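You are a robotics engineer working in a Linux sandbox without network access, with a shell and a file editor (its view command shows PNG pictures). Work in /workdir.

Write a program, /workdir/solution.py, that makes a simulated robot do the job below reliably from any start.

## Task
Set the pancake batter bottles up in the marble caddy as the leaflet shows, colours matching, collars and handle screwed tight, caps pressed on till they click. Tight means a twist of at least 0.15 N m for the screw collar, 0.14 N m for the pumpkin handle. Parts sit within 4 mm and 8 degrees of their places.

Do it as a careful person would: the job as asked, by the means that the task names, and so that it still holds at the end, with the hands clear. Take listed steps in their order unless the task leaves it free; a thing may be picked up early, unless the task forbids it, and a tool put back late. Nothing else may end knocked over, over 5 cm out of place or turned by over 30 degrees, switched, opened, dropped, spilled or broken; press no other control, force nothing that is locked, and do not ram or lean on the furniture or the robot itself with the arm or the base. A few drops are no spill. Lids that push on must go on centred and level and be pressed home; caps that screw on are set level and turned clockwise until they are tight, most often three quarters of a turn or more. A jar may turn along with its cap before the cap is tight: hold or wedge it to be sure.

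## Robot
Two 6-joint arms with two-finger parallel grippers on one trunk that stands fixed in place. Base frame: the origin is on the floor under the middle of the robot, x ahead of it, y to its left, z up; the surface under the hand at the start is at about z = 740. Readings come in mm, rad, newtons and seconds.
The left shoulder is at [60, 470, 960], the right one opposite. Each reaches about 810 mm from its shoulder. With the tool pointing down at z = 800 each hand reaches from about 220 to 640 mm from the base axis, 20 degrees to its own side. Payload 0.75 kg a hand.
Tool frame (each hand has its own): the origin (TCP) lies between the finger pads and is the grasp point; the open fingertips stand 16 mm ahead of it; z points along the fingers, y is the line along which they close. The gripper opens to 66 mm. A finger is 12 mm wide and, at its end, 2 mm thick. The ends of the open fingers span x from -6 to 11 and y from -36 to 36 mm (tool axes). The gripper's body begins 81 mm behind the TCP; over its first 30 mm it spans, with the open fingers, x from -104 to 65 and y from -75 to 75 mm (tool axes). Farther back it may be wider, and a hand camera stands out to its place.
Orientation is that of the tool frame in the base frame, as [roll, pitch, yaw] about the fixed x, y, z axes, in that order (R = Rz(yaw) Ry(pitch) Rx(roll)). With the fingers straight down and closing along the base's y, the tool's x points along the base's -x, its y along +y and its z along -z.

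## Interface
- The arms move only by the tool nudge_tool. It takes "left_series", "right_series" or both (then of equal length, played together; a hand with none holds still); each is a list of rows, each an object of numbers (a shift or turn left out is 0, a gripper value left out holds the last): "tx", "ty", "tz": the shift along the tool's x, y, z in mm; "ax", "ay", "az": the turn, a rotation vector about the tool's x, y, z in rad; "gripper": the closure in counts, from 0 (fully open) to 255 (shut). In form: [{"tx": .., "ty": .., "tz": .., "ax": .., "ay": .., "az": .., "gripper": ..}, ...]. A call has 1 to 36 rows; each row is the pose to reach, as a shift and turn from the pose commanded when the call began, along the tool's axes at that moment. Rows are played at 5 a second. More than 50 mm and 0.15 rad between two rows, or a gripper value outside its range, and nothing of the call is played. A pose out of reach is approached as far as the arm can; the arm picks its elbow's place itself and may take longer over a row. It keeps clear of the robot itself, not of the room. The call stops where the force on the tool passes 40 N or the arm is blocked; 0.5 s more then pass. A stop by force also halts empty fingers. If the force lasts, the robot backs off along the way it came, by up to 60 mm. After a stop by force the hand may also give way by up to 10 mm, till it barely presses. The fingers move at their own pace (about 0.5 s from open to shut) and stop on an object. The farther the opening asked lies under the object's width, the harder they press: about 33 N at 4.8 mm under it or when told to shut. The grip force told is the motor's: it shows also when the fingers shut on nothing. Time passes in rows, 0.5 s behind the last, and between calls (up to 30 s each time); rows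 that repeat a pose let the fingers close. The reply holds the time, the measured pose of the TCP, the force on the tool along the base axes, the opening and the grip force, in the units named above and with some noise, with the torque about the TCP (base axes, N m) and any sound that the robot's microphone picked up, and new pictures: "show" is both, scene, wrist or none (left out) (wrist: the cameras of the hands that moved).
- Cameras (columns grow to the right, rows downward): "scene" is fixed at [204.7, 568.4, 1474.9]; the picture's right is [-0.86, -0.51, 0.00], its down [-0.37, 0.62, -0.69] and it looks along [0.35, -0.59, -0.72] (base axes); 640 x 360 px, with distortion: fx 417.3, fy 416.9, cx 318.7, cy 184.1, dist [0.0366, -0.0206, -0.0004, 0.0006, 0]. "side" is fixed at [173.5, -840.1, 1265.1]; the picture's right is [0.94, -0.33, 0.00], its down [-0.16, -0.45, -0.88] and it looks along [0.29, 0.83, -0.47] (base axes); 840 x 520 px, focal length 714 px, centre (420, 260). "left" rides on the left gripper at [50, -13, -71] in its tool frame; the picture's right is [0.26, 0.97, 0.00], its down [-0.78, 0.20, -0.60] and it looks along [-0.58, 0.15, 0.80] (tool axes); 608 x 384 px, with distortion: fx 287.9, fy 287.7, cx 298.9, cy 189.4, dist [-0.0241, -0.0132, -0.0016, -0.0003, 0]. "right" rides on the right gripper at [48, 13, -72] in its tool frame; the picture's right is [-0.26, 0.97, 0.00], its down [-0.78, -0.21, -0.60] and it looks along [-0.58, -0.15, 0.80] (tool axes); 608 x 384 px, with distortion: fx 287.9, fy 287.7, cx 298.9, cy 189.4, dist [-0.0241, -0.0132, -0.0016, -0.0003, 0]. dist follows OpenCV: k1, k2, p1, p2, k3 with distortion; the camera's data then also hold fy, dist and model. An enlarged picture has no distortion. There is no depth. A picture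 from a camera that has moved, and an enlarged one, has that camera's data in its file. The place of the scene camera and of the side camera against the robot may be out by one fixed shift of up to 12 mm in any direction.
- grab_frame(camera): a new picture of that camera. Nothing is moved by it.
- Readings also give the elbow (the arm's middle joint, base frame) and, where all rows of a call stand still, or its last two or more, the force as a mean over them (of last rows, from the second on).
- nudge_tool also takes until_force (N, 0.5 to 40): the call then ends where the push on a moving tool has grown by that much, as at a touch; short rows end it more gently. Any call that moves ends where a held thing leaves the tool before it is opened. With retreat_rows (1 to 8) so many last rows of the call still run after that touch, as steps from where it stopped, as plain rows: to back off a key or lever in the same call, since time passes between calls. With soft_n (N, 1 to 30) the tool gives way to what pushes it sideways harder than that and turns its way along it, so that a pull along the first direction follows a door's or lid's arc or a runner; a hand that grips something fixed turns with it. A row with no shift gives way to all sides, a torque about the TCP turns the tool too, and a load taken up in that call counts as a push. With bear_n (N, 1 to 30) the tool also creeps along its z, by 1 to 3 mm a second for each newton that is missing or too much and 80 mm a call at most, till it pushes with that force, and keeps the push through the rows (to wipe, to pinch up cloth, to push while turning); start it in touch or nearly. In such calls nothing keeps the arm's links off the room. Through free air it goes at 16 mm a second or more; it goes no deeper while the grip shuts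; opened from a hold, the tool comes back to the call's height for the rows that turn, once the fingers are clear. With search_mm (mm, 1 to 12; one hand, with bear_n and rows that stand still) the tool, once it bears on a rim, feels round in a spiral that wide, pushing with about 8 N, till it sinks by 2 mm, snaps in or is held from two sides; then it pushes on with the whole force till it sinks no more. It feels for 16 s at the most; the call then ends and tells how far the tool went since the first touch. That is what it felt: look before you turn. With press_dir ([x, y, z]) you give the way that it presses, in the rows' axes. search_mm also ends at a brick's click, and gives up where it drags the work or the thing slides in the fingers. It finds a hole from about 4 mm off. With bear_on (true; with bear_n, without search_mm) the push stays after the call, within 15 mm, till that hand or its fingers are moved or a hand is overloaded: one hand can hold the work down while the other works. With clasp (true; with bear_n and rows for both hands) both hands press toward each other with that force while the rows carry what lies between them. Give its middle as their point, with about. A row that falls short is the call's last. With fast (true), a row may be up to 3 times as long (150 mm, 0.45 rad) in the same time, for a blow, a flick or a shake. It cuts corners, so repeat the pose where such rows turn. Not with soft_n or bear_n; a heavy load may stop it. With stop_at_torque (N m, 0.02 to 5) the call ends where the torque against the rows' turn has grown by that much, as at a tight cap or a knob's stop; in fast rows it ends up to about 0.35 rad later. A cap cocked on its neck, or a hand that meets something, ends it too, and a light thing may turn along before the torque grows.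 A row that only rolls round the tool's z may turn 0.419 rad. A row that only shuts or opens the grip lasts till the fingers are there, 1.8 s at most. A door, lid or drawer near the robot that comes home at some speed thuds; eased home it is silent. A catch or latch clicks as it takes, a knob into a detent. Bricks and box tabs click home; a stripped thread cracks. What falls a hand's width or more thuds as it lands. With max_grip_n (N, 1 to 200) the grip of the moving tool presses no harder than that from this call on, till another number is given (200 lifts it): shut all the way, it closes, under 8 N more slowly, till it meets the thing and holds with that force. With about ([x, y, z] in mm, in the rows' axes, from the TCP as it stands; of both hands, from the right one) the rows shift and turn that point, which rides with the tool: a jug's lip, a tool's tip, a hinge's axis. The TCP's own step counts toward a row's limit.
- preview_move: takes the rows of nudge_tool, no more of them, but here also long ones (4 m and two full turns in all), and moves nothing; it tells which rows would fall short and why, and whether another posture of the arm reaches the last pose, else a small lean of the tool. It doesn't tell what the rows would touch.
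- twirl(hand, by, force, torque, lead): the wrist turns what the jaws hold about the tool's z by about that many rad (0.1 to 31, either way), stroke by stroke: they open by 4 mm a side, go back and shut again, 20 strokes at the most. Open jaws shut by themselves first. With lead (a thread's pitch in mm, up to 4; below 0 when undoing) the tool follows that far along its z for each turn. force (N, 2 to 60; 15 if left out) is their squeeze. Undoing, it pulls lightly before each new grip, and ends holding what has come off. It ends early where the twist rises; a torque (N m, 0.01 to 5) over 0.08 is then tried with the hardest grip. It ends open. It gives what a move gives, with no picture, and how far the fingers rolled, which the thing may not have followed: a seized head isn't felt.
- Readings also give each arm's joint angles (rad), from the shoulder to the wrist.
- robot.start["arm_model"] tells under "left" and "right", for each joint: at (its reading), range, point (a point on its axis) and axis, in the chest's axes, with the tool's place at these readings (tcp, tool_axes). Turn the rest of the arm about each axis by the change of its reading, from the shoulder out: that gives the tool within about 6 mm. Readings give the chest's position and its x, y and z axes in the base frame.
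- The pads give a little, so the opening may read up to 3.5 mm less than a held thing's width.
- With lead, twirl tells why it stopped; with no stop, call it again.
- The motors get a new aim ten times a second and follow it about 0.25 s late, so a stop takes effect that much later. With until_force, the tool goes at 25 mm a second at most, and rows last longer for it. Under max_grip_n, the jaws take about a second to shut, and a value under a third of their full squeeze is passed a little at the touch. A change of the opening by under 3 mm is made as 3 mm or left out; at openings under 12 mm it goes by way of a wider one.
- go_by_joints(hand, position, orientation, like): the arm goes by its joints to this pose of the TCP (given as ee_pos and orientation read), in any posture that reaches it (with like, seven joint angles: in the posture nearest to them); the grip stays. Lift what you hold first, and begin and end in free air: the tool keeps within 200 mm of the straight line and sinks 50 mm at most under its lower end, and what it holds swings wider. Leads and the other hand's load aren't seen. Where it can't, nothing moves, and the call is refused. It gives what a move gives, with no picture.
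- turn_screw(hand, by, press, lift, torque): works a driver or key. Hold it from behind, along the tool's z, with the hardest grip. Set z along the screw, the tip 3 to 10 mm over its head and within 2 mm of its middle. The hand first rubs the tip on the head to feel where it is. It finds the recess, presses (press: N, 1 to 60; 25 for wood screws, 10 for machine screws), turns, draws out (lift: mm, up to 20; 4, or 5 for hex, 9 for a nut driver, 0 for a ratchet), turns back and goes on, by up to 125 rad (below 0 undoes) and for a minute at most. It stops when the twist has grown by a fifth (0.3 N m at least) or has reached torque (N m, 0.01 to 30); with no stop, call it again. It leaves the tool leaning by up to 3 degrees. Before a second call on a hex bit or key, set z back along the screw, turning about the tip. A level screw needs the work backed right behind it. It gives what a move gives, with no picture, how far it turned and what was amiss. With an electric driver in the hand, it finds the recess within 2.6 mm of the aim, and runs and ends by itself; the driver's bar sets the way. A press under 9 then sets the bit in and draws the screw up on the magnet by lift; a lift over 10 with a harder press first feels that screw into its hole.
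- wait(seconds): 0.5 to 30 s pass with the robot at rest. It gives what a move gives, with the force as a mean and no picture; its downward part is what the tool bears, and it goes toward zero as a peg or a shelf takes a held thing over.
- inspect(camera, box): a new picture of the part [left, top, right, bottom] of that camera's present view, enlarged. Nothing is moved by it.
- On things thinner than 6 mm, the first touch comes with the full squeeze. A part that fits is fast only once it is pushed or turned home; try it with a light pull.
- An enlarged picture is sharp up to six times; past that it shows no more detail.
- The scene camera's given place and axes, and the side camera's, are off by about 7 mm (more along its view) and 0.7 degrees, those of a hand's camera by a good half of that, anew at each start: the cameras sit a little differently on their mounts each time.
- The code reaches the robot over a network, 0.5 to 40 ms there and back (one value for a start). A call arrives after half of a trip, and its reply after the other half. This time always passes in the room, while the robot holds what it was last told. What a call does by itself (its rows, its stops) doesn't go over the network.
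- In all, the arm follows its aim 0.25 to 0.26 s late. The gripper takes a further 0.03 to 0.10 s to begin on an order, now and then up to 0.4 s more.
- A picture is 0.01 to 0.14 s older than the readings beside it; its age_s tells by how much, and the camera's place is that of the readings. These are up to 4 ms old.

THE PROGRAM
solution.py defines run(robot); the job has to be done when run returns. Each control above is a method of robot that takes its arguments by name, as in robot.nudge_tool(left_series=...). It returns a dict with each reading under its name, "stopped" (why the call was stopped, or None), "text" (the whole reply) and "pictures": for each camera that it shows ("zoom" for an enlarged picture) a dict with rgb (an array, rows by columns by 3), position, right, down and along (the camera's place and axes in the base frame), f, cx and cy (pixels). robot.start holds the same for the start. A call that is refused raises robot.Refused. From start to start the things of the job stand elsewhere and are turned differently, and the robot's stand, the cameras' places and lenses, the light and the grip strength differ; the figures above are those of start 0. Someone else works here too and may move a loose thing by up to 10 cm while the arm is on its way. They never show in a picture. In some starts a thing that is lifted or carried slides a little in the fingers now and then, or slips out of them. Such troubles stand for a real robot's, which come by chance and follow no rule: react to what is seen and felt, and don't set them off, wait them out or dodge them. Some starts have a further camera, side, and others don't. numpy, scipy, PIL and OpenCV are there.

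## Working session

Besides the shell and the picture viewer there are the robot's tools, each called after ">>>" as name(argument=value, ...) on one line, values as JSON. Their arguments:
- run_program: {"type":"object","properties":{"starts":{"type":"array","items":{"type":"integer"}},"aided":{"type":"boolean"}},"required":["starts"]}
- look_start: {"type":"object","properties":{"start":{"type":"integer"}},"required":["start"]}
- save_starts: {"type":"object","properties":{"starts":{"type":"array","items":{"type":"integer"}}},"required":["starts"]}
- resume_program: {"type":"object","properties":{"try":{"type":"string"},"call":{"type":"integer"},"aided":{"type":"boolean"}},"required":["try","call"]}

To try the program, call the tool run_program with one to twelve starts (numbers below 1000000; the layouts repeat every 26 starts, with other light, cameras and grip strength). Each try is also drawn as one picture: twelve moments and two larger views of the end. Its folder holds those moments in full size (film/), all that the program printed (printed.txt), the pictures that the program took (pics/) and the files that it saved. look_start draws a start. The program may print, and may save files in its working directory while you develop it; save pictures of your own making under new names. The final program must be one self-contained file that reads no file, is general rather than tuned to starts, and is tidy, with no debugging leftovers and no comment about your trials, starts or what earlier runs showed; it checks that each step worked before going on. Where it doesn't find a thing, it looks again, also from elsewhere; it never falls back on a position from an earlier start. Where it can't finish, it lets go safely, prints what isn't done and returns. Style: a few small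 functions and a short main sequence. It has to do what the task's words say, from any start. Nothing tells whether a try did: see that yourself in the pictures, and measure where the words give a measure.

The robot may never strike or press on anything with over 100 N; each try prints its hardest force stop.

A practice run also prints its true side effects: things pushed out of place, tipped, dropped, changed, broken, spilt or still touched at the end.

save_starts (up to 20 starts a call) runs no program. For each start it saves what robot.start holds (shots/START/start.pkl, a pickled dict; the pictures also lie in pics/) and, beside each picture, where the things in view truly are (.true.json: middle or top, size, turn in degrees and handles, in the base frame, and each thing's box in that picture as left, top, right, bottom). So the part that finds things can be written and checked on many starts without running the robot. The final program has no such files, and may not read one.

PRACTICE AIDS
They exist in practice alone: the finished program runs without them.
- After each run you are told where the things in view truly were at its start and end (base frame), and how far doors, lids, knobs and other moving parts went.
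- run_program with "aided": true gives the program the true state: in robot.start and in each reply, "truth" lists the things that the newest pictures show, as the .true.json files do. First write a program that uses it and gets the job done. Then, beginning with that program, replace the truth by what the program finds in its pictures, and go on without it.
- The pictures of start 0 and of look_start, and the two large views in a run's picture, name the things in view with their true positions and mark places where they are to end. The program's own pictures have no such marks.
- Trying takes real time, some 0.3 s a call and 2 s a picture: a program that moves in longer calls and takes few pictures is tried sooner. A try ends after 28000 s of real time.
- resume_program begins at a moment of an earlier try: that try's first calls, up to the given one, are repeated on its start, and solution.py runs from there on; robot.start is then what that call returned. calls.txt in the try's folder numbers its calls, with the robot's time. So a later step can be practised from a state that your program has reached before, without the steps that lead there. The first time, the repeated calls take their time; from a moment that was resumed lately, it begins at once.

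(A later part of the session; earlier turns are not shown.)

```bash
cd /workdir; cat runs/019_start3/log.txt | cut -c1-170 | sed -n '1,175p'
```

```text
 zero [-0.25  0.37  0.05  1.3  -0.51  0.93] [ 0.36  0.5  -0.18 -0.39 -0.92  0.3 ] stand [ 3.03  1.56  0.85  0.12 -0.24  0.  ] clutter 499
 caddy [590.  92. 740.] lean 0 score 0.90
 purple bottle [468. 435. 740.] lean 0 score 0.84
 green bottle [526. 331. 740.] lean 0 score 0.84
 orange bottle [667. 244. 740.] lean 0 score 0.83
 purple collar [ 541. -260.  740.] lean 0 score 0.92
 green collar [ 622. -285.  740.] lean 0 score 0.94
 orange collar [ 683. -173.  740.] lean 0 score 0.97
 purple cap [ 509. -173.  740.] lean 0 score 0.88
 green cap [ 447. -199.  740.] lean 0 score 0.89
 orange cap [563. -44. 740.] lean 0 score 0.95
 handle [655. 278. 748.] lean 85 score 0.71
 nozzle [399.  51. 740.] lean 0 score 0.49
 nozzle [478. -62. 740.] lean 0 score 0.50
 nozzle [437. -12. 740.] lean 0 score 0.50
 == saved c0012_bottle_purple t 31 cpu 34
 set_up #12 t31 purple bottle purple
  pick #12 t31 left purple bottle [ -1.  -3. 104.]
   fit purple bottle 0.65 pivot [ 0.48  1.32 -0.34] turn [0.   0.   2.31]  v0016_bottle
   settle 1 [-0.37 -0.19  3.74] [ 0.2 -0.5  0.1]
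   settle 1 [-0.47  0.61  0.92] [ 0.4 -0.   0.3]
     grip [467.1 433.3 845.3] F [-1.6 -0.1 -0.4] T [-0.05 -0.02  0.  ] w 26.1 30.5
  way [left ease 1.05 slant 45 h 65>335]
  seat #23 t86 left [648.  92. 748.]
   watch az -110 el 19 far 254
   fit purple bottle 0.79 pivot [-0.62  1.47  0.68] turn [-0.04  0.25 -0.67] l [0. 0. 0.] 0.00 r [ 1.  -0.6 -0.9] 0.73 v0027_bottle
     -> off [-2.91  3.87 41.36] tilt [ 0.74  0.45 -0.78]
   settle 1 [-0.25  1.93 -0.12] [0.  0.3 0.2]
   settle 4 [ 0.63 -0.31 -0.12] [-0.2 -0.1 -0. ]
   watch az -156 el 18 far 300
   fit purple bottle 0.78 pivot [0.22 0.1  0.2 ] turn [ 0.06  0.24 -0.24] l [0. 0. 0.] 0.00 r [ 1.2  0.6 -0.7] 0.74 v0036_bottle
     -> off [ 0.35 -0.28 33.28] tilt [-0.12  0.15 -0.33]
   settle 0 [ 0.35 -0.28  0.28] [-0.1  0.1 -0.3]
     dip [651.5  90.4 771.6] F [-4.8  3.3  1.8] T [0.05 0.15 0.  ] w 26.1 30.1
     dip [650.6  90.7 763.9] F [-0.6 -0.3  0. ] T [ 0.11  0.19 -0.02] w 26.1 29.7
   fit purple bottle 0.76 pivot [-0.56 -0.04 -0.39] turn [ 0.64  0.1  -0.11] l [0. 0. 0.] 0.00 r [ 0.8  0.5 -0.8] 0.73 v0041_bottle
     -> off [ 1.53 -0.73 15.28] tilt [ 0.42  0.3  -0.25]
  let_go #42 t114 left purple bottle
  check #45 t117 left purple bottle [648.  92. 748.] 8.00
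   fit purple bottle 0.69 pivot [ 1.9   1.66 -0.8 ] turn [-1.36  2.78  0.36] r [ 0.9  0.6 -0.9] 0.73 v0047_bottle
     -> off [-1.27 -0.75 -0.7 ] tilt [-0.99  2.46  0.24]
 == saved c0048_bottle_green t 123 cpu 36
 set_up #48 t123 green bottle green
  pick #48 t123 left green bottle [ -1.   1. 105.]
   fit green bottle 0.64 pivot [ 0.4   0.58 -0.45] turn [0.   0.   1.01]  v0051_bottle
   settle 0 [ 0.02 -0.73  1.54] [-0.2 -0.1 -0. ]
   settle 6 [0.17 0.37 1.48] [ 0.1 -0.1  0.1]
     grip [525.7 330.5 846.1] F [-1.4  1.7  1.4] T [ 0.04 -0.09  0.  ] w 26.1 30.3
  way [left ease 1.06 slant 30 h 320>320]
  seat #62 t143 left [562.  42. 748.]
   watch az -96 el 19 far 202
   fit green bottle 0.77 pivot [-1.58 -0.59  0.24] turn [ 0.31  0.47 -2.72] l [ 0.5  0.2 -0.1] 0.70 r [ 1.1  0.7 -1.8] 0.68 v0066_bottle
     -> off [-4.8   1.56 43.39] tilt [ 0.71  0.88 -2.89]
   settle 3 [ 0.69 -1.63  1.13] [-0.4  0.   0.2]
   settle 1 [ 0.65  0.61 -1.23] [ 0.  -0.2  0.3]
   watch az -120 el 18 far 251
   fit green bottle 0.75 pivot [ 0.48 -0.3  -0.34] turn [-0.18 -0.14  1.39] l [-0.2 -0.1  0.4] 0.69 r [ 1.2 -0.7 -1.5] 0.76 v0074_bottle
     -> off [-0.37 -0.38 30.73] tilt [-0.04 -0.14  1.72]
   settle 10 [-0.1   1.09  3.45] [ 0.7 -0.1 -0.3]
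     dip [561.9  42.  762.5] F [-3.2  2.6 -1.4] T [-0.01  0.   -0.02] w 26.1 30.2
   fit green bottle 0.74 pivot [ 0.81 -0.03 -0.71] turn [-0.04  0.02  0.69] l [-1.3 -0.2  1.1] 0.39 r [ 1.2 -0.8 -1.6] 0.74 v0088_bottle
     -> off [-0.21 -0.21 14.61] tilt [0.92 0.45 0.29]
  let_go #89 t171 left green bottle
  check #92 t174 left green bottle [562.  42. 748.] 8.00
   fit green bottle 0.73 pivot [-1.5   2.76 -2.52] turn [-1.4   1.49 -0.09] r [ 1.  -0.6 -1.4] 0.74 v0094_bottle
     -> off [-0.44 -2.09 -0.62] tilt [-1.77  1.27  0.55]
 == saved c0095_bottle_orange t 180 cpu 39
 set_up #95 t180 orange bottle orange
  pick #95 t180 left orange bottle [ -0.   1. 105.]
   fit orange bottle 0.73 pivot [ 0.19 -0.04 -0.7 ] turn [ 0.  -0.  -0.3]  v0098_bottle
   settle 1 [-0.36  0.62  0.51] [ 0.3  0.1 -0. ]
   settle 7 [-0.25 -0.    0.3 ] [ 0.1  0.  -0.2]
     grip [666.1 244.6 845. ] F [ 1.   0.3 -0.1] T [0.06 0.02 0.  ] w 25.8 29.6
  way [left ease 1.06 slant 25 h 285>285]
  seat #111 t201 left [561. 142. 748.]
   watch az -151 el 18 far 251
   fit orange bottle 0.73 pivot [-1.03  0.73  1.24] turn [0.8  0.75 3.42] l [ 1.3 -1.4 -1.2] 0.73 r [-1.4  0.7 -0.4] 0.72 v0115_bottle
     -> off [-1.29  0.11 45.16] tilt [1.02 0.57 3.4 ]
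   settle 1 [ 0.68 -1.73  1.79] [-0.1 -0.5 -0.1]
   settle 7 [-0.41 -0.11  1.16] [-0.2  0.  -0.4]
   watch az -116 el 18 far 299
   fit orange bottle 0.75 pivot [ 0.08 -1.46 -1.04] turn [-0.43 -0.83 -2.29] l [ 0.6 -0.6 -0.1] 0.63 r [ 1.6  1.3 -1.8] 0.75 v0127_bottle
     -> off [ 1.49 -1.97 35.25] tilt [-0.77 -1.03 -2.66]
   settle 10 [-0.23 -0.47  1.2 ] [-0.2  0.3  0.4]
     dip [562.2 140.5 771.2] F [-1.8  1.9  3.3] T [0.22 0.1  0.05] w 25.8 29.8
     dip [561.5 141.5 764.1] F [ 1.4 -0.6 -1.1] T [ 0.01  0.07 -0.06] w 25.8 30.1
   fit orange bottle 0.80 pivot [ 0.31 -0.2  -0.39] turn [ 0.07 -0.09 -0.81] l [ 0.3 -0.3  0. ] 0.66 r [ 2.2  1.6 -2. ] 0.75 v0142_bottle
     -> off [ 1.01 -1.1  15.46] tilt [-0.57  0.77 -0.51]
  let_go #143 t242 left orange bottle
  check #146 t246 left orange bottle [561. 142. 748.] 8.00
   fit orange bottle 0.65 pivot [-0.01 -1.76 -0.56] turn [ 1.53  0.22 -1.58] r [ 2.3  1.6 -2.1] 0.77 v0148_bottle
     -> off [ 0.07  0.22 -1.32] tilt [ 1.19 -0.03 -2.22]
 == saved c0149_nozzle_purple t 251 cpu 41
 set_up #149 t251 nozzle purple
  pick #149 t251 left nozzle [-6.  0. 44.]
   fit nozzle 0.57 pivot [ 1.5   0.07 -0.36] turn [ 0.  0. -0.]  v0152_nozzle
   settle 1 [-0.5   0.5   1.87] [-0.2 -0.   0.4]
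   settle 4 [-0.27 -0.05  0.85] [-0.2 -0.1 -0.2]
     grip [394.7  51.2 784.5] F [ 0.7 -0.7  0. ] T [-0.04  0.    0.  ] w 6.1 30.9
  way [left ease 1.06 slant 40 h 355>325]
  seat #162 t273 left [648.  92. 850.]
   watch az -111 el 18 far 251
   fit nozzle 0.54 pivot [ 5.53 -4.38  0.39] turn [-1.88 -1.64  0.09] l [-1.5  0.5  1.3] 0.43 r [-0.2 -1.6  0.1] 0.71 v0166_nozzle
     -> off [ 8.04 -1.41 31.1 ] tilt [-1.84 -1.92  0.22]
   settle 4 [-1.12  0.05 -1.94] [ 0.2  0.4 -0.2]
   settle 2 [-0.09  0.43 -0.85] [ 0.2  0.  -0.1]
   fit nozzle 0.50 pivot [-0.2   0.49  0.  ] turn [0.07 0.49 0.  ] l [-1.3 -0.   1. ] 0.62 r [-0.1 -1.3  0. ] 0.71 v0175_nozzle
     -> off [-0.49  0.4  12.88] tilt [ 0.23  0.54 -0.15]
   settle 7 [ 0.12  0.28 -4.93] [ 0.1  0.2 -0.1]
     dip [649.1  92.7 848.8] F [-3.1  2.4  2.1] T [-0.09 -0.08  0.05] w 6.1 29.9
   fit nozzle 0.46 pivot [-0.14  0.29  0.48] turn [-0.16 -0.49  0.01] l [-0.9 -0.   0.2] 0.66 r [ 0.3 -0.2 -0.5] 0.66 v0186_nozzle
     -> off [-0.09  0.43 -0.5 ] tilt [ 0.33  0.21 -0.36]
  let_go #186 t295 left nozzle
  check #189 t298 left nozzle [648.  92. 850.] 110.00
   fit nozzle 0.40 pivot [-0.61 -0.67  0.03] turn [ 0.22 -0.32 -0.01] r [ 0.5 -0.  -0.6] 0.64 v0191_nozzle
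     -> off [-0.41  0.84 -0.67] tilt [ 0.85  0.06 -0.36]
 == saved c0192_nozzle_green t 303 cpu 42
 set_up #192 t303 nozzle green
  pick #192 t303 right nozzle [-1. -6. 43.]
   fit nozzle 0.46 pivot [-0.76  0.81 -0.26] turn [-0.  0. -0.]  v0196_nozzle
   settle 1 [0.34 0.75 3.27] [ 0.1 -0.5  0. ]
   settle 3 [-0.51  0.31  0.82] [ 0.2 -0.2 -0.1]
     grip [475.8 -66.8 784.3] F [-0.3  0.1  0.5] T [0.02 0.05 0.03] w 6.7 30.0
  way [right ease 1.05 slant 45 h 80>45]
  seat #205 t326 right [562.  42. 850.]
   watch az 111 el 17 far 203
   fit nozzle 0.53 pivot [-0.17  0.06  0.47] turn [-0.6   0.86 -0.12] r [ 0.5 -0.1  0.4] 0.46 l [-1.6  2.4  1. ] 0.62 v0209_nozzle
     -> off [-3.24  0.72 26.94] tilt [-0.45  1.21  0.14]
   settle 1 [-0.35 -0.34  0.09] [-0.2  0.1 -0.1]
   settle 4 [-0.61  1.14 -0.07] [ 0.  -0.2  0.4]
   fit nozzle 0.59 pivot [ 0.17  1.1  -1.27] turn [-0.94 -0.57 -0.  ] r [-0.2 -0.5  1.6] 0.44 l [-1.7  2.3  1. ] 0.57 v0217_nozzle
     -> off [-0.74  1.23 13.9 ] tilt [-0.92 -0.74  0.43]
   settle 6 [-0.46  0.17 -2.4 ] [-0.1  0.1 -0.6]
     dip [560.9  42.9 848.4] F [-1.1 -1.4  1.2] T [-0.04  0.03 -0.04] w 6.7 30.0
   fit nozzle 0.53 pivot [-0.94 -1.54  2.  ] turn [ 1.13 -0.08  0.02] r [ 0.9  0.4 -0.8] 0.49 l [-1.   0.6  0. ] 0.58 v0227_nozzle
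     -> off [-0.63  0.53 -0.39] tilt [ 0.98  0.36 -0.66]
  let_go #227 t346 right nozzle
  check #230 t350 right nozzle [562.  42. 850.] 110.00
   fit nozzle 0.51 pivot [ 0.85  1.12 -0.86] turn [-0.3   0.06 -0.01] l [-1.   0.8  0.1] 0.59 v0232_nozzle
     -> off [-0.57  1.21 -0.4 ] tilt [ 0.84  0.44 -0.69]
 == saved c0233_nozzle_orange t 355 cpu 43
 set_up #233 t355 nozzle orange
  pick #233 t355 left nozzle [-1.  1. 45.]
   fit nozzle 0.39 pivot [ 1.04 -0.77 -0.63] turn [-0. -0. -0.]  v0237_nozzle
   settle 1 [ 0.53 -0.77  0.42] [-0.7  0.5  0.3]
   settle 4 [0.24 0.56 0.4 ] [ 0.1 -0.3 -0.1]
     grip [436.9 -11.  785.1] F [-1.2  1.1  1.6] T [ 0.   -0.02 -0.01] w 6.7 29.8
  way [left ease 1.06 slant 20 h 310>325]
  seat #247 t378 left [561. 142. 850.]
   watch az -101 el 18 far 253
   fit nozzle 0.53 pivot [-0.6  -0.39 -0.31] turn [ 0.48 -0.06  0.  ] l [-0.8  0.7  1.5] 0.72 r [ 0.5 -1.8  0.3] 0.65 v0251_nozzle
     -> off [-0.69 -0.35 25.28] tilt [ 0.43  0.06 -0.25]
   settle 2 [-0.84  0.21  0.42] [ 0.3 -0.1  0.1]
   settle 2 [-0.58  0.63 -0.18] [ 0.2 -0.3 -0.1]
   fit nozzle 0.58 pivot [-0.41  0.52  0.72] turn [-0.1  -0.15  0.  ] l [-0.5  0.2  0.5] 0.69 r [ 0.8 -0.1 -0.6] 0.66 v0258_nozzle
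     -> off [-0.61  0.64 13.58] tilt [ 0.08 -0.44 -0.08]
   settle 10 [-0.46 -0.81 -4.91] [-0.4 -0.9 -0.4]
     dip [560.7 141.3 849.7] F [-0.3  0.1  0. ] T [ 0.05  0.   -0.02] w 6.7 29.8
   fit nozzle 0.53 pivot [ 0.24 -0.17 -0.03] turn [ 0.27  0.11 -0.  ] l [-0.3  0.4  0. ] 0.69 r [ 1.1  1.4 -1.5] 0.67 v0272_nozzle
     -> off [-0.57 -0.57 -0.53] tilt [-0.1  -0.32 -0.2 ]
  let_go #272 t400 left nozzle
  check #275 t404 left nozzle [561. 142. 850.] 110.00
   fit nozzle 0.53 pivot [ 0.05  0.68 -0.42] turn [0.5  0.32 0.  ] r [ 1.1  1.2 -1.5] 0.65 v0277_nozzle
     -> off [-0.63  0.68 -0.87] tilt [ 0.55  0.04 -0.18]
 == saved c0278_collar_orange t 409 cpu 45
 set_up #278 t409 orange collar orange
  relay #278 t409 orange collar
   pick #278 t409 right orange collar [-4. -2. 23.]
    fit orange collar 0.79 pivot [-0.62  1.13 -0.34] turn [ 0. -0.  0.]  v0282_collar
    settle 0 [ 0.27 -1.41 -0.09] [ 0.2  0.1 -0.7]
    settle 2 [-0.08 -0.04  1.5 ] [0.1 0.  0.1]
      grip [ 679.3 -174.5  764. ] F [-0.2  0.6  2.9] T [-0.04  0.03  0.01] w 36.8 29.9
   way [right ease 0.51 slant 40 h 25>0]
   set_down #288 t428 right [ 290. -150.  740.]
    fit orange collar 0.77 pivot [-0.   -0.35  0.17] turn [-0.11 -0.24  0.  ]  v0291_collar
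```

```bash
cd /workdir; cat runs/019_start3/log.txt | cut -c1-150 | sed -n '176,300p'
```

```text
    settle 2 [0.63 0.05 2.43] [ 0.1  0.1 -0.5]
    let_go #294 t438 right orange collar
  pick #297 t441 left orange collar [-2.  2. 24.]
   fit orange collar 0.82 pivot [ 0.41 -1.08  0.24] turn [-0. -0.  0.]  v0301_collar
   settle 3 [0.57 0.56 2.9 ] [ 0.3 -0.5  0.2]
   settle 4 [ 0.03 -0.16  1.31] [-0.2  0.5  0.2]
     grip [ 290.6 -142.4  765.1] F [-0.3 -0.1  0.2] T [-0.04  0.    0.02] w 36.2 29.8
  way [left ease 0.88 slant 35 h 315>0]
  seat #313 t468 left [561. 142. 843.]
   watch az -106 el 19 far 251
   fit orange collar 0.67 pivot [-0.04 -0.34 -0.27] turn [-1.18 -1.29 -0.06] l [-0.6  0.1  1.3] 0.62 r [ 1.4 -0.3 -0.2] 0.65 v0317_collar
     -> off [ 0.87  4.02 62.48] tilt [-1.24 -1.58  0.44]
   settle 2 [-1.01 -0.43  0.46] [-0.6  0.4 -0.2]
   settle 3 [ 0.6  -1.    1.92] [-0.1 -0.1 -0.3]
   fit orange collar 0.57 pivot [-0.14 -0.19 -0.12] turn [-0.17  0.09  0.01] l [-1.1  0.2  0.9] 0.71 r [ 1.5  2.5 -1.2] 0.59 v0325_collar
     -> off [-0.21 -1.05 16.14] tilt [-0.25  0.01 -0.25]
   settle 5 [-0.39  0.18  0.65] [0.1 0.3 0.3]
     dip [562.9 141.  841.9] F [-1.7  1.6  1.7] T [-0.07 -0.17 -0.01] w 36.2 30.1
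   fit orange collar 0.68 pivot [ 0.26  0.3  -0.18] turn [ 1.45 -0.23 -0.  ] l [-1.8  0.6  1.1] 0.63 r [ 0.4  1.1 -1.2] 0.61 v0334_collar
     -> off [ 0.32  0.07 -0.16] tilt [1.74 0.41 0.17]
  let_go #334 t488 left orange collar
  check #337 t491 left orange collar [561. 142. 843.] 103.00
   fit orange collar 0.58 pivot [-2.12  0.97  0.91] turn [-1.24 -0.49  0.02] r [ 0.7 -0.8 -0.4] 0.51 v0339_collar
     -> off [ 0.18 -0.14 -0.41] tilt [ 0.5  -0.07  0.02]
  screw #340 t496 orange collar
   stroke left 10.0 [300. 230.]
   fit orange collar 0.58 pivot [ 0.16 -0.28 -0.55] turn [ 0. -0.  0.]  v0343_collar
   settle 0 [ 0.74 -0.48  3.45] [ 0.1 -0.3 -0.1]
   settle 2 [-0.03  0.08  0.63] [ 0.1 -0.1 -0.1]
     screw [561.5 142.4 866.7] F [-5.8  2.6 -2.2] T [ 0.04 -0.02  0.03] w 37.4 17.4
     screw [562.4 141.3 868.4] F [-4.   3.   0.1] T [ 0.05 -0.07  0.08] w 37.1 17.7
     screw [561.8 140.8 867.1] F [-5.   3.1 -0.3] T [ 0.01 -0.01  0.04] w 36.5 17.5
     screw [561.9 140.1 868.3] F [-5.1  2.8  0.2] T [0.01 0.09 0.06] w 37.4 17.9
     screw [560.7 139.7 867.2] F [-5.4  2.4  0.2] T [0.03 0.24 0.05] w 37.1 17.3
     screw [561.2 139.9 866.9] F [-2.4  2.6 -0.9] T [-0.03 -0.09  0.04] w 36.5 17.9
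     screw [561.3 141.6 866.5] F [-4.9  2.8 -0.3] T [-0.01 -0.01  0.02] w 37.1 18.2
     screw [561.1 141.8 866.1] F [-5.6  3.2  0.3] T [0.02 0.11 0.06] w 37.4 17.6
     screw [561.2 142.  865.2] F [-3.   3.3  0.1] T [ 0.02 -0.06  0.06] w 36.5 17.3
     screw [561.4 142.2 865.4] F [-3.9  3.   0.8] T [ 0.   -0.03  0.04] w 37.1 17.7
     screw [561.1 141.9 864.5] F [-4.7  1.4 -0.5] T [-0.03 -0.01  0.05] w 37.4 17.3
     screw [560.9 141.9 864.9] F [-3.2  1.4 -0.4] T [-0.02 -0.05  0.06] w 36.5 18.0
     screw [561.5 141.4 864.6] F [-3.7  2.3 -0.7] T [-0.01 -0.1   0.05] w 37.1 18.1
     screw [561.5 141.5 864.8] F [-4.7  2.1 -1.2] T [-0.03 -0.02  0.03] w 37.4 17.8
     screw [561.6 140.6 865.4] F [-5.5  2.3  0.6] T [0.08 0.15 0.06] w 36.8 17.3
     screw [561.2 140.3 864.7] F [-4.1  2.4  0.2] T [-0.04 -0.04  0.06] w 36.8 17.3
     screw [561.1 140.  865.5] F [-3.7  2.5  0.1] T [0.03 0.02 0.07] w 37.4 17.8
     screw [562.6 139.7 865.2] F [-2.7  0.8  0.3] T [0.02 0.02 0.24] w 37.4 18.7
     screw [562.5 139.3 864.6] F [-4.9  2.   0.2] T [-0.07  0.    0.32] w 37.4 17.7
     screw [562.6 139.9 864.1] F [-3.5  2.2 -1. ] T [-0.03  0.07  0.34] w 37.4 17.1
   let_go #386 t681 left orange collar
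  watch az -121 el 18 far 252
  check #390 t688 left orange collar [561. 142. 843.] 96.00
   fit orange collar 0.64 pivot [-0.97 -0.66  0.75] turn [ 0.62 -0.36  0.01] r [-1.  -1.8  0.3] 0.51 v0392_collar
     -> off [-0.72 -0.78 -6.8 ] tilt [ 0.62 -0.36  0.01]
 == saved c0393_collar_green t 693 cpu 50
 set_up #393 t693 green collar green
  pick #393 t693 right green collar [-3. -4. 23.]
   fit green collar 0.80 pivot [ 0.25  1.32 -0.17] turn [ 0. -0.  0.]  v0397_collar
   settle 2 [-0.85  1.14  2.87] [0.8 0.  0.5]
   settle 2 [-0.64 -0.69 -1.1 ] [-0.7  0.3 -0.1]
     grip [ 619.6 -287.6  762.8] F [0.2 0.4 0. ] T [0.04 0.02 0.04] w 37.1 30.3
  way [right ease 0.92 slant 45 h 50>45]
  seat #406 t716 right [562.  42. 843.]
   watch az 105 el 18 far 257
   fit green collar 0.52 pivot [0.64 0.68 0.59] turn [-0.15 -0.17 -0.05] r [ 1.6  0.1 -0.2] 0.58 l [-0.5  0.   0.3] 0.60 v0410_collar
     -> off [-0.2   2.45 64.45] tilt [ 0.   -0.17  0.34]
   settle 1 [-1.6   0.47 -1.42] [-0.1  0.4  0.2]
   settle 6 [0.21 0.53 1.94] [ 0.  -0.2  0. ]
   fit green collar 0.58 pivot [ 0.25 -0.23  0.86] turn [ 0.67 -1.04 -0.  ] r [ 0.7  0.1 -0.3] 0.65 l [-2.   5.   2.1] 0.59 v0420_collar
     -> off [-0.02  0.49 17.94] tilt [ 0.68 -1.2  -0.  ]
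   settle 5 [-0.47  0.04 -0.55] [-0.1 -0.1  0.1]
     dip [562.1  44.1 850.7] F [-1.3 -1.   3.6] T [-0.05  0.04 -0.02] w 37.1 29.4
     dip [564.1  45.5 851.2] F [-0.4 -0.8  5.4] T [-0.14  0.05 -0.07] w 37.1 30.2
   fit green collar 0.63 pivot [-0.57  0.08 -0.09] turn [-0.85  1.05 -0.01] r [-0.2 -1.6 -1. ] 0.60 l [-2.9  1.3  0.7] 0.51 v0430_collar
     -> off [1.37 1.76 7.05] tilt [-0.26  0.14 -0.1 ]
   settle 6 [ 1.05 -0.96 -1.56] [-0.1 -0.1 -0.1]
   watch az 167 el 18 far 300
   fit green collar 0.53 pivot [ 0.44  0.04 -0.28] turn [-0.58 -0.16 -0.  ] r [0.8 0.2 0. ] 0.68 l [-4.4  0.6  1.4] 0.63 v0440_collar
     -> off [ 0.71 -0.13 15.63] tilt [-1.34  0.66 -0.07]
   settle 10 [ 0.56 -1.37 -2.4 ] [ 0.   0.2 -0.6]
     dip [562.4  42.  850.2] F [-2.  -1.7  3.2] T [ 0.03 -0.02 -0.01] w 37.1 29.4
     dip [561.7  41.4 843.1] F [ 0.5 -0.3  2.7] T [-0.19  0.09  0.  ] w 37.1 29.6
   fit green collar 0.51 pivot [-0.21 -0.18  0.15] turn [-0.73 -0.4   0.01] r [ 0.2  0.9 -0.2] 0.62 l [ 0.4 -0.4 -1.5] 0.59 v0455_collar
     -> off [ 0.23  0.18 -0.06] tilt [-0.65 -0.   -0.54]
  let_go #455 t777 right green collar
  check #458 t780 right green collar [562.  42. 843.] 103.00
   fit green collar 0.65 pivot [ 1.29  0.56 -1.56] turn [ 0.69 -0.06 -0.  ] l [-1.1 -0.6 -0.5] 0.54 v0460_collar
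     -> off [ 1.48 -0.37 -1.27] tilt [-0.01 -0.01 -0.85]
  screw #461 t785 green collar
   stroke left 30.0 [360. 290.]
   fit green collar 0.66 pivot [ 1.8   0.6  -0.83] turn [ 0. -0.  0.]  v0465_collar
   settle 3 [ 0.96 -0.78  1.49] [-0.2 -0.6  0.2]
   settle 7 [ 0.51 -0.2  -0.68] [-0.1  0.1 -0.3]
     screw [560.7  44.2 865.4] F [-4.1  2.4  0.7] T [-0.02  0.02  0.08] w 36.8 17.5
     screw [561.3  43.1 868.3] F [-3.6  2.1 -1.2] T [ 0.01 -0.03  0.08] w 36.5 17.6
     screw [561.2  43.1 868. ] F [-4.1  1.5 -0.2] T [-0.03 -0.05  0.05] w 37.4 17.9
     screw [561.6  43.9 867.9] F [-3.   1.6 -1. ] T [-0.07 -0.11  0.04] w 37.1 18.0
     screw [561.3  43.9 866.8] F [-3.3  2.2 -1.1] T [ 0.05 -0.02  0.07] w 36.5 17.3
     screw [561.4  44.2 866.4] F [-4.6  0.7 -0.6] T [-0.04 -0.08  0.07] w 37.4 18.0
     screw [561.8  43.7 866. ] F [-3.7  3.1  0. ] T [-0.01 -0.04  0.04] w 37.1 17.9
     screw [561.7  42.8 866.3] F [-3.9  2.3 -0.7] T [-0.07 -0.06  0.09] w 36.5 17.7
     screw [561.7  43.5 865.8] F [-3.9  1.3 -0.4] T [-0.04 -0.07  0.05] w 37.4 17.6
     screw [561.9  43.2 865.2] F [-4.4  3.  -1. ] T [-0.09  0.03  0.04] w 37.1 18.0
     screw [561.2  43.8 864.4] F [-4.1  3.1 -0.2] T [-0.02  0.    0.05] w 36.5 17.2
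     screw [561.9  43.8 864.3] F [-4.3  2.1 -1. ] T [0.03 0.   0.08] w 37.4 17.5
     screw [561.7  43.9 863.5] F [-3.9  1.9 -1. ] T [-0.03 -0.06  0.05] w 37.1 17.3
     screw [562.2  41.1 865.6] F [-1.5  1.   0.1] T [0.04 0.17 0.02] w 36.5 16.8
     screw [560.4  42.8 862.9] F [-3.9  1.5  0.2] T [ 0.   -0.01  0.03] w 37.4 16.9
     screw [562.3  42.7 863.2] F [-5.2  3.2  1.4] T [-0.01  0.07  0.05] w 37.1 17.6
     screw [561.2  44.  861.3] F [-3.3  2.8 -1.2] T [ 0.   -0.06  0.08] w 36.5 18.2
     screw [562.5  43.  863.1] F [-4.8  2.1  1. ] T [-0.07  0.04  0.41] w 36.5 18.1
     screw [556.5  32.8 864.5] F [ 1.5 -5.3 -3.3] T [-0.07 -0.17  0.17] w 27.0 17.8
   FAILED Failed('the fingers lost the green collar')
 recover #514 t968
  look_again #517 t975
   fit caddy 0.77 pivot [-2.69  0.59  0.31] turn [-0.    0.   -2.17] 
   fit purple collar 0.92 pivot [-0.06  0.08  0.07] turn [-0.  0. -0.] 
   fit purple cap 0.87 pivot [0.03 0.15 0.07] turn [ 0. -0. -0.] 
   fit green cap 0.90 pivot [-0.1   0.16  0.26] turn [-0. -0.  0.] 
   fit orange cap 0.94 pivot [-0.02  0.21 -0.21] turn [-0. -0.  0.] 
   fit handle 0.71 pivot [ 1.38  0.49 -0.94] turn [ 0.25  0.39 -0.34] 
 set_up #529 t1006 green collar green
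  screw #529 t1006 green collar
   stroke left 30.0 [355. 285.]
   fit green collar 0.31 pivot [-2.64  0.63 -0.51] turn [ 0.  0. -0.]  v0533_collar
```

```bash
cd /workdir; ls -la --time-style=full-iso runs/019_start3 | awk '{print $7,$9}' | sort | awk 'NR%12==1' | head -40; ls runs/019_start3/pics | wc -l; du -sh runs/019_*
```

```text
 
03:24:22.713723443 v0036_bottle.jpg
03:25:17.728330745 v0074_bottle.jpg
03:26:18.601886368 v0127_bottle.jpg
03:27:18.186906617 v0175_nozzle.jpg
03:28:26.520334745 v0217_nozzle.jpg
03:29:29.300489877 v0258_nozzle.jpg
03:30:56.927773585 v0301_collar.jpg
03:36:40.891752399 v0392_collar.jpg
03:38:17.802329550 v0440_collar.jpg
03:48:37.876665539 v0560_collar.jpg
03:51:52.922070399 .
352
342M	runs/019_start2
224M	runs/019_start3
129M	runs/019_start7
```

```bash
cd /workdir; grep -v "settle" runs/019_start2/log.txt | cut -c1-140 | awk '/look_again/{la=1} /set_up/{la=0} !(la && /fit/)' | sed -n '16,210p'
```

```text
 == saved c0012_bottle_purple t 31 cpu 32
 set_up #12 t31 purple bottle purple
  pick #12 t31 right purple bottle [ -3.   2. 104.]
   fit purple bottle 0.73 pivot [ 0.43 -0.85  0.34] turn [-0.   -0.   -0.31]  v0016_bottle
     grip [500.6  81.7 844.3] F [ 2.4  1.9 -0.4] T [ 0.02 -0.11 -0.01] w 25.8 27.0
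  way [right ease 0.88 slant 45 h 330>60]
  seat #26 t81 right [590. -57. 748.]
   watch az 115 el 20 far 202
   fit purple bottle 0.70 pivot [ 0.02 -0.56  0.32] turn [-0.16  0.2   2.81] r [0. 0. 0.] 0.00 l [ 0.9 -1.1 -1.7] 0.78 v0030_bottle
     -> off [ 0.84 -3.29 46.87] tilt [-0.13  0.13  3.11]
   watch az 161 el 18 far 302
   fit purple bottle 0.74 pivot [-1.1  -0.38 -0.1 ] turn [-0.12  0.11 -1.69] r [0. 0. 0.] 0.00 l [ 1.8 -2.2 -0.7] 0.80 v0036_bottle
     -> off [-0.52 -0.46 32.15] tilt [-0.13 -0.12 -2.08]
     dip [592.3 -54.3 772.5] F [-2.1 -2.1  3.3] T [-0.1   0.19 -0.04] w 25.8 26.8
     dip [590.2 -57.  762.6] F [-0.2 -0.2 -0.5] T [-0.1  -0.05 -0.04] w 25.8 27.4
   fit purple bottle 0.77 pivot [ 0.03 -0.2  -0.72] turn [ 0.05  0.48 -0.55] r [0. 0. 0.] 0.00 l [ 2.  -2.5 -0.8] 0.77 v0051_bottle
     -> off [-0.89  0.35 13.83] tilt [-0.16  1.   -0.89]
  let_go #52 t116 right purple bottle
  check #55 t120 right purple bottle [590. -57. 748.] 8.00
   fit purple bottle 0.67 pivot [ 1.47 -1.33 -0.87] turn [0.41 1.94 0.29] l [ 1.9 -2.5 -0.8] 0.79 v0057_bottle
     -> off [-2.33  0.65 -0.83] tilt [ 0.59  2.39 -0.01]
 == saved c0058_bottle_green t 126 cpu 35
 set_up #58 t126 green bottle green
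  pick #58 t126 left green bottle [  4.   2. 104.]
   fit green bottle 0.60 pivot [ 0.58 -1.28 -0.29] turn [0.   0.   1.33]  v0062_bottle
     grip [636.2  94.2 843.7] F [-1.8  0.3  1.1] T [ 0.06 -0.03  0.04] w 26.2 27.1
  way [left ease 0.72 slant 50 h 210>300]
  seat #68 t146 left [ 504. -108.  748.]
   watch az -110 el 19 far 200
   fit green bottle 0.71 pivot [ 1.65  0.28 -0.16] turn [-0.47  0.17  0.07] l [0. 0. 0.] 0.00 r [ 1.  -0.3 -1.3] 0.73 v0072_bottle
     -> off [ 1.89 -3.16 48.46] tilt [-0.47 -0.06 -0.21]
   watch az -166 el 19 far 250
   fit green bottle 0.71 pivot [-0.4   0.05  1.26] turn [ 0.14  0.47 -0.56] l [0. 0. 0.] 0.00 r [-1.4  0.4 -0.3] 0.64 v0085_bottle
     -> off [-0.39  0.85 33.7 ] tilt [-0.1   0.5  -0.28]
     dip [ 502.8 -109.6  772.6] F [-2.4  2.9  1.1] T [ 0.18  0.13 -0.06] w 25.8 27.6
     dip [ 502.8 -109.9  767.1] F [-1.1  1.7 -1.3] T [-0.2  -0.13  0.06] w 25.8 26.8
   fit green bottle 0.57 pivot [ 3.29 -3.21 -2.73] turn [ 2.34 -1.51 -3.53] l [-0.8  2.9  0.9] 0.42 r [-1.3 -0.2  0.3] 0.65 v0096_bottle
     -> off [ 4.5  1.8 17.3] tilt [ 2.29 -1.13 -3.43]
  let_go #97 t186 left green bottle
  check #100 t189 left green bottle [ 504. -108.  748.] 8.00
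   fit green bottle 0.67 pivot [ 0.15  6.59 -0.18] turn [-1.52  1.21 -0.29] r [-1.6  0.4 -0.3] 0.60 v0102_bottle
     -> off [ 3.62  2.05 -0.6 ] tilt [ 0.18 -0.18 -3.67]
   FAILED Failed('the green bottle does not sit right')
 recover #102 t190
  look_again #106 t201
 set_up #118 t232 green bottle green
  pick #118 t232 right green bottle [ -0.   0. 105.]
   fit green bottle 0.65 pivot [ 0.35  0.7  -0.48] turn [ 0.    0.   -1.59]  v0122_bottle
     grip [ 503.1 -107.4  854.8] F [-0.3 -0.4  3.6] T [-0.03  0.15  0.06] w 26.2 26.9
  way [right ease 1.11 slant 20 h 310>40]
  seat #128 t251 right [ 503. -108.  748.]
   watch az 85 el 19 far 254
   fit green bottle 0.72 pivot [-0.92  0.4   0.36] turn [ 0.83 -1.23  0.55] r [ 0.4  0.2 -0.2] 0.87 l [ 0.8 -2.2 -1.6] 0.69 v0132_bottle
     -> off [ 1.97  1.83 46.5 ] tilt [ 0.88 -1.37  0.5 ]
   watch az 116 el 28 far 300
   fit green bottle 0.74 pivot [ 0.14 -0.12  0.13] turn [-0.21  0.06  0.86] r [ 0.5  0.4 -0.5] 0.88 l [ 1.1 -2.6 -2. ] 0.78 v0138_bottle
     -> off [-0.03  0.16 33.6 ] tilt [-0.11 -0.02  0.84]
     dip [ 503.4 -109.   766.4] F [-2.3 -1.6 -0.9] T [0.04 0.01 0.03] w 25.8 26.8
   fit green bottle 0.73 pivot [-0.3  -0.18  0.56] turn [0.1  0.17 0.66] r [ 0.7  1.2 -1.1] 0.72 l [ 1.3 -2.8 -2.1] 0.77 v0142_bottle
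     -> off [ 0.36 -0.12 17.63] tilt [-0.65  0.51  1.53]
  let_go #143 t268 right green bottle
  check #146 t271 right green bottle [ 503. -108.  748.] 8.00
   fit green bottle 0.66 pivot [ 1.26 -1.35 -1.96] turn [ 0.7   0.85 -0.06] l [ 1.2 -2.7 -1.9] 0.76 v0148_bottle
     -> off [ 0.37  0.49 -1.  ] tilt [0.83 0.86 0.75]
 == saved c0149_bottle_orange t 276 cpu 44
 set_up #149 t276 orange bottle orange
  pick #149 t276 left orange bottle [ -1.   1. 105.]
   fit orange bottle 0.70 pivot [ 0.19  0.4  -0.34] turn [-0.    0.    1.48]  v0153_bottle
     grip [474.5 235.  845.1] F [ 0.4 -1.7  2.7] T [0.02 0.15 0.  ] w 26.2 27.0
  way [left ease 1.06 slant 25 h 315>315]
  seat #163 t298 left [503.  -7. 748.]
   watch az -116 el 18 far 302
   fit orange bottle 0.71 pivot [-1.06  1.31  0.23] turn [ 0.19  0.64 -1.61] l [ 1.9 -1.8 -0.7] 0.77 r [ 0.8  0.7 -0.9] 0.76 v0167_bottle
     -> off [-0.5   2.54 41.39] tilt [ 0.68  0.86 -1.58]
   watch az -176 el 18 far 301
   fit orange bottle 0.71 pivot [ 0.81 -0.3   0.2 ] turn [-0.26 -0.38  0.9 ] l [ 2.  -1.7 -0.7] 0.78 r [-2.8  0.1 -0.4] 0.63 v0185_bottle
     -> off [ 2.43 -1.39 36.53] tilt [-0.7  -0.56  1.25]
     dip [502.3  -5.8 767.6] F [-2.   2.1 -1.5] T [-0.01 -0.01  0.  ] w 26.2 27.2
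   fit orange bottle 0.72 pivot [ 1.48 -0.67 -1.82] turn [0.68 1.28 0.13] l [ 1.9 -1.6 -0.5] 0.62 r [-2.1  0.4 -0.1] 0.52 v0197_bottle
     -> off [ 0.47  0.45 17.05] tilt [1.09 1.5  0.25]
  let_go #198 t337 left orange bottle
  check #201 t340 left orange bottle [503.  -7. 748.] 8.00
   fit orange bottle 0.63 pivot [-0.72 -1.16 -0.28] turn [-0.49  1.35  0.22] r [-2.3  0.4 -0.1] 0.57 v0203_bottle
     -> off [-4.21 -1.2  -0.11] tilt [-0.16  2.47  0.28]
   FAILED Failed('the orange bottle does not sit right')
 recover #203 t341
  look_again #207 t352
 set_up #219 t383 orange bottle orange
  pick #219 t383 right orange bottle [ -1.  -0. 105.]
   fit orange bottle 0.77 pivot [-0.21 -0.6  -0.22] turn [-0.   -0.    2.04]  v0223_bottle
     grip [503.1  -8.4 852.7] F [1.1 1.7 1.2] T [ 0.04  0.13 -0.01] w 26.2 26.0
  way [right ease 1.05 slant 25 h 25>25]
  seat #231 t403 right [503.  -8. 748.]
   watch az 76 el 19 far 252
   fit orange bottle 0.74 pivot [-3.42 -0.37  1.39] turn [ 1.73 -4.05 -0.91] r [ 2.1 -2.1 -2.6] 0.58 l [ 0.8 -1.4 -2.5] 0.63 v0235_bottle
     -> off [ 2.81 -0.35 37.06] tilt [ 1.31 -3.68 -0.77]
   watch az 116 el 18 far 300
   fit orange bottle 0.77 pivot [ 2.37  0.6  -0.87] turn [ 0.11 -0.58  0.21] r [ 0.2 -0.1 -0.5] 0.44 l [ 0.6 -2.2 -1.4] 0.70 v0242_bottle
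     -> off [ 0.52  2.02 34.19] tilt [ 0.04 -0.3   0.12]
     dip [503.2  -7.7 765.9] F [-1.2 -1.7 -1.4] T [0.   0.04 0.  ] w 26.2 26.3
   fit orange bottle 0.70 pivot [-0.52 -0.16  0.29] turn [ 0.02  0.06 -2.49] r [ 2.4 -2.4 -2.7] 0.58 l [ 0.7 -2.3 -1.5] 0.71 v0248_bottle
     -> off [ 1.65 -2.66 15.5 ] tilt [-0.84  0.1  -2.69]
  let_go #249 t424 right orange bottle
  check #252 t427 right orange bottle [503.  -8. 748.] 8.00
   fit orange bottle 0.65 pivot [ 0.89  0.05 -1.33] turn [1.15 1.01 1.98] l [ 0.5 -2.6 -1.6] 0.71 v0254_bottle
     -> off [-0.57  2.59 -0.79] tilt [ 1.38  1.01 -0.72]
 == saved c0255_nozzle_purple t 433 cpu 52
 set_up #255 t433 nozzle purple
  pick #255 t433 right nozzle [-4. -0. 45.]
   fit nozzle 0.62 pivot [ 1.9  -0.66 -1.18] turn [ 0. -0.  0.]  v0258_nozzle
     grip [338.9 -40.3 786.4] F [-0.1 -1.   1.3] T [ 0.    0.   -0.02] w 6.5 26.7
  way [right ease 1.06 slant 30 h 5>40]
  seat #264 t448 right [590. -57. 850.]
   watch az 101 el 18 far 203
   fit nozzle 0.56 pivot [0.02 1.89 2.09] turn [-2.38 -1.16  0.01] r [-0.7 -1.2 -0.1] 0.68 l [-0.1  1.8 -0.1] 0.55 v0268_nozzle
     -> off [-0.58 -4.91 26.72] tilt [-2.93 -1.26 -0.29]
   fit nozzle 0.52 pivot [ 0.42 -1.11 -1.71] turn [2.18 0.62 0.  ] r [-1.  -1.4  0.4] 0.65 l [ 0.1  0.9 -0.6] 0.49 v0280_nozzle
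     -> off [ 0.19 -1.24 11.53] tilt [ 1.9   0.67 -0.23]
     dip [593.  -55.7 849.3] F [-3.7 -3.3  0.7] T [ 0.04 -0.01 -0.02] w 6.5 26.8
   fit nozzle 0.47 pivot [-0.33 -0.49  0.18] turn [ 0.14  0.18 -0.01] r [-1.3 -1.  -0.1] 0.67 l [-0.5 -0.4 -1.2] 0.51 v0289_nozzle
     -> off [ 0.91  0.35 -0.5 ] tilt [-0.16  0.59  0.05]
  let_go #289 t470 right nozzle
  check #292 t473 right nozzle [590. -57. 850.] 110.00
   fit nozzle 0.53 pivot [-3.51  0.32 -0.35] turn [ 0.62 -0.22  0.02] l [ 0.3 -0.2 -0.8] 0.50 v0294_nozzle
     -> off [-0.55  2.46  0.33] tilt [0.47 0.35 0.07]
 == saved c0295_nozzle_green t 478 cpu 53
 set_up #295 t478 nozzle green
  pick #295 t478 right nozzle [-1. -0. 45.]
   fit nozzle 0.33 pivot [-2.03 -0.04  0.72] turn [ 0.  0. -0.]  v0298_nozzle
     grip [ 577.4 -296.7  786.5] F [-1.4 -0.3  0. ] T [-0.03  0.01  0.  ] w 6.8 27.1
  way [right ease 1.09 slant 15 h 20>40]
  seat #304 t493 right [ 504. -108.  850.]
   watch az 81 el 18 far 254
   fit nozzle 0.51 pivot [ 2.15  2.77 -0.56] turn [ 0.62  0.4  -0.11] r [-0.5 -0.8  0.3] 0.77 l [ 1.3  2.8 -0.6] 0.58 v0308_nozzle
     -> off [ 0.24  4.09 24.01] tilt [0.45 0.41 0.13]
   fit nozzle 0.52 pivot [-0.49 -0.08  0.28] turn [ 0.17 -0.33 -0.  ] r [-0.4 -0.7 -0.3] 0.76 l [ 1.4  3.8 -0.1] 0.59 v0314_nozzle
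     -> off [-0.76 -0.41 12.11] tilt [-0.08 -0.12  0.05]
     dip [ 504.2 -106.9  850.3] F [-0.4 -0.4  0.2] T [-0.03 -0.01 -0.01] w 6.5 26.9
   fit nozzle 0.54 pivot [ 0.7  -0.59  0.22] turn [0.05 1.01 0.01] r [-0.3 -0.5 -0.7] 0.70 l [ 1.3  2.  -0.8] 0.58 v0323_nozzle
     -> off [ 0.47  0.1  -0.21] tilt [-0.55  1.5  -0.04]
  let_go #323 t510 right nozzle
  check #326 t513 right nozzle [ 504. -108.  850.] 110.00
   fit nozzle 0.44 pivot [-0.18  3.71  0.98] turn [ 0.   -1.37 -0.  ] l [ 1.4  2.5 -0.6] 0.57 v0328_nozzle
     -> off [1.33 4.38 1.45] tilt [-0.55  0.13 -0.05]
   FAILED Failed('the nozzle does not sit right')
 recover #328 t514
  look_again #332 t523
 set_up #344 t555 nozzle green
  pick #344 t555 right nozzle [-2. -1. 45.]
   fit nozzle 0.57 pivot [ 0.23  0.48 -0.76] turn [ 0.  0. -0.]  v0348_nozzle
     grip [ 502.5 -108.3  895.5] F [-2.2 -1.6  1. ] T [ 0.01 -0.05 -0.02] w 6.5 26.9
  way [right ease 1.12 slant 20 h 20>40]
  seat #355 t573 right [ 503. -108.  850.]
   watch az 91 el 19 far 249
   fit nozzle 0.59 pivot [-0.49  0.3   0.55] turn [-0.02  0.19 -0.06] r [-0.9 -0.7  0.1] 0.76 l [0.3 2.1 0.2] 0.59 v0359_nozzle
     -> off [-0.22 -0.77 24.94] tilt [0.02 0.16 0.26]
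   fit nozzle 0.58 pivot [0.31 0.1  0.25] turn [-0.48  0.18  0.01] r [-0.7 -0.7 -0.4] 0.76 l [0.3 1.8 0.2] 0.59 v0364_nozzle
     -> off [ 0.14 -0.92 13.38] tilt [-0.76  0.2  -0.26]
     dip [ 504.4 -107.9  850.3] F [-3.4 -1.9  2.3] T [0.01 0.02 0.01] w 6.5 26.6
   fit nozzle 0.55 pivot [-0.8  -0.51  0.18] turn [ 0.58 -0.08 -0.  ] r [-0.5 -0.5 -0.9] 0.70 l [ 0.1 -0.4 -0.9] 0.59 v0373_nozzle
     -> off [-0.2  -0.56 -0.35] tilt [-0.3   0.57 -0.69]
  let_go #373 t589 right nozzle
  check #376 t592 right nozzle [ 503. -108.  850.] 110.00
   fit nozzle 0.59 pivot [-0.27  2.13 -0.24] turn [ 0.14 -0.13 -0.  ] l [ 0.   0.5 -0.5] 0.60 v0378_nozzle
     -> off [0.34 2.33 0.66] tilt [-0.14  0.43 -0.69]
 == saved c0379_nozzle_orange t 598 cpu 60
 set_up #379 t598 nozzle orange
  pick #379 t598 right nozzle [-2.  1. 45.]
   fit nozzle 0.47 pivot [ 0.67 -1.07  0.06] turn [ 0. -0.  0.]  v0382_nozzle
     grip [ 255.4 -212.1  785.5] F [1.1 0.5 2.9] T [-0.04  0.04 -0.03] w 6.5 27.5
  way [right ease 1.08 slant 25 h 330>45]
  seat #389 t615 right [503.  -8. 850.]
   watch az 95 el 19 far 253
   fit nozzle 0.54 pivot [-0.54  0.56 -0.09] turn [-0.13  0.91  0.03] r [-0.4 -0.7  0.5] 0.64 l [-0.3  1.2  0.5] 0.59 v0393_nozzle
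     -> off [-1.79  2.5  28.49] tilt [0.35 0.65 0.32]
   fit nozzle 0.58 pivot [-0.4  -0.16  0.54] turn [ 0.25 -0.46 -0.01] r [-0.1 -0.5 -0.4] 0.68 l [-0.3  0.7  0.2] 0.58 v0399_nozzle
     -> off [ 1.43  0.45 13.22] tilt [ 0.39 -0.76 -0.21]
     dip [506.8  -4.9 858.4] F [-1.2 -1.6  4.6] T [-0.11  0.04  0.03] w 6.5 27.0
     dip [507.1  -1.5 857.5] F [0.5 0.3 5.1] T [-0.09  0.11 -0.04] w 6.5 27.0
   fit nozzle 0.58 pivot [-0.1  -0.69  0.39] turn [-1.89  2.28 -0.  ] r [ 0.2 -0.9 -0.6] 0.61 l [-0.3  1.2  0.7] 0.58 v0414_nozzle
     -> off [3.01 3.74 7.23] tilt [-1.52  1.37  0.02]
   watch az 147 el 38 far 298
   fit nozzle 0.61 pivot [ 0.19  0.81 -0.37] turn [-0.9   0.11 -0.01] r [ 0.4 -0.7 -0.3] 0.76 l [-1.3 -1.3  0.7] 0.67 v0420_nozzle
     -> off [-0.74 -1.3  12.94] tilt [-2.68  2.25 -0.07]
     dip [502.9  -5.6 852.7] F [-0.3 -0.9  0.3] T [-0.08  0.05  0.01] w 6.5 26.7
     dip [503.8  -7.5 850.4] F [-0.4 -1.   1.5] T [-0.07  0.04 -0.04] w 6.5 26.8
   fit nozzle 0.56 pivot [-0.51 -0.48  0.72] turn [ 0.98 -0.83  0.02] r [ 0.1  0.4 -1.3] 0.69 l [-1.1 -1.5 -0.5] 0.72 v0435_nozzle
     -> off [ 0.76  0.8  -0.33] tilt [ 0.61 -0.82 -0.34]
  let_go #435 t670 right nozzle
  check #438 t674 right nozzle [503.  -8. 850.] 110.00
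   fit nozzle 0.56 pivot [-0.9   0.88 -1.16] turn [-0.83  1.02  0.  ] l [-1.2 -1.1 -0.3] 0.75 v0440_nozzle
     -> off [-0.75  0.72  0.14] tilt [-0.17  0.25 -0.36]
 == saved c0441_collar_orange t 678 cpu 62
 set_up #441 t678 orange collar orange
  pick #441 t678 right orange collar [-2.  1. 24.]
```

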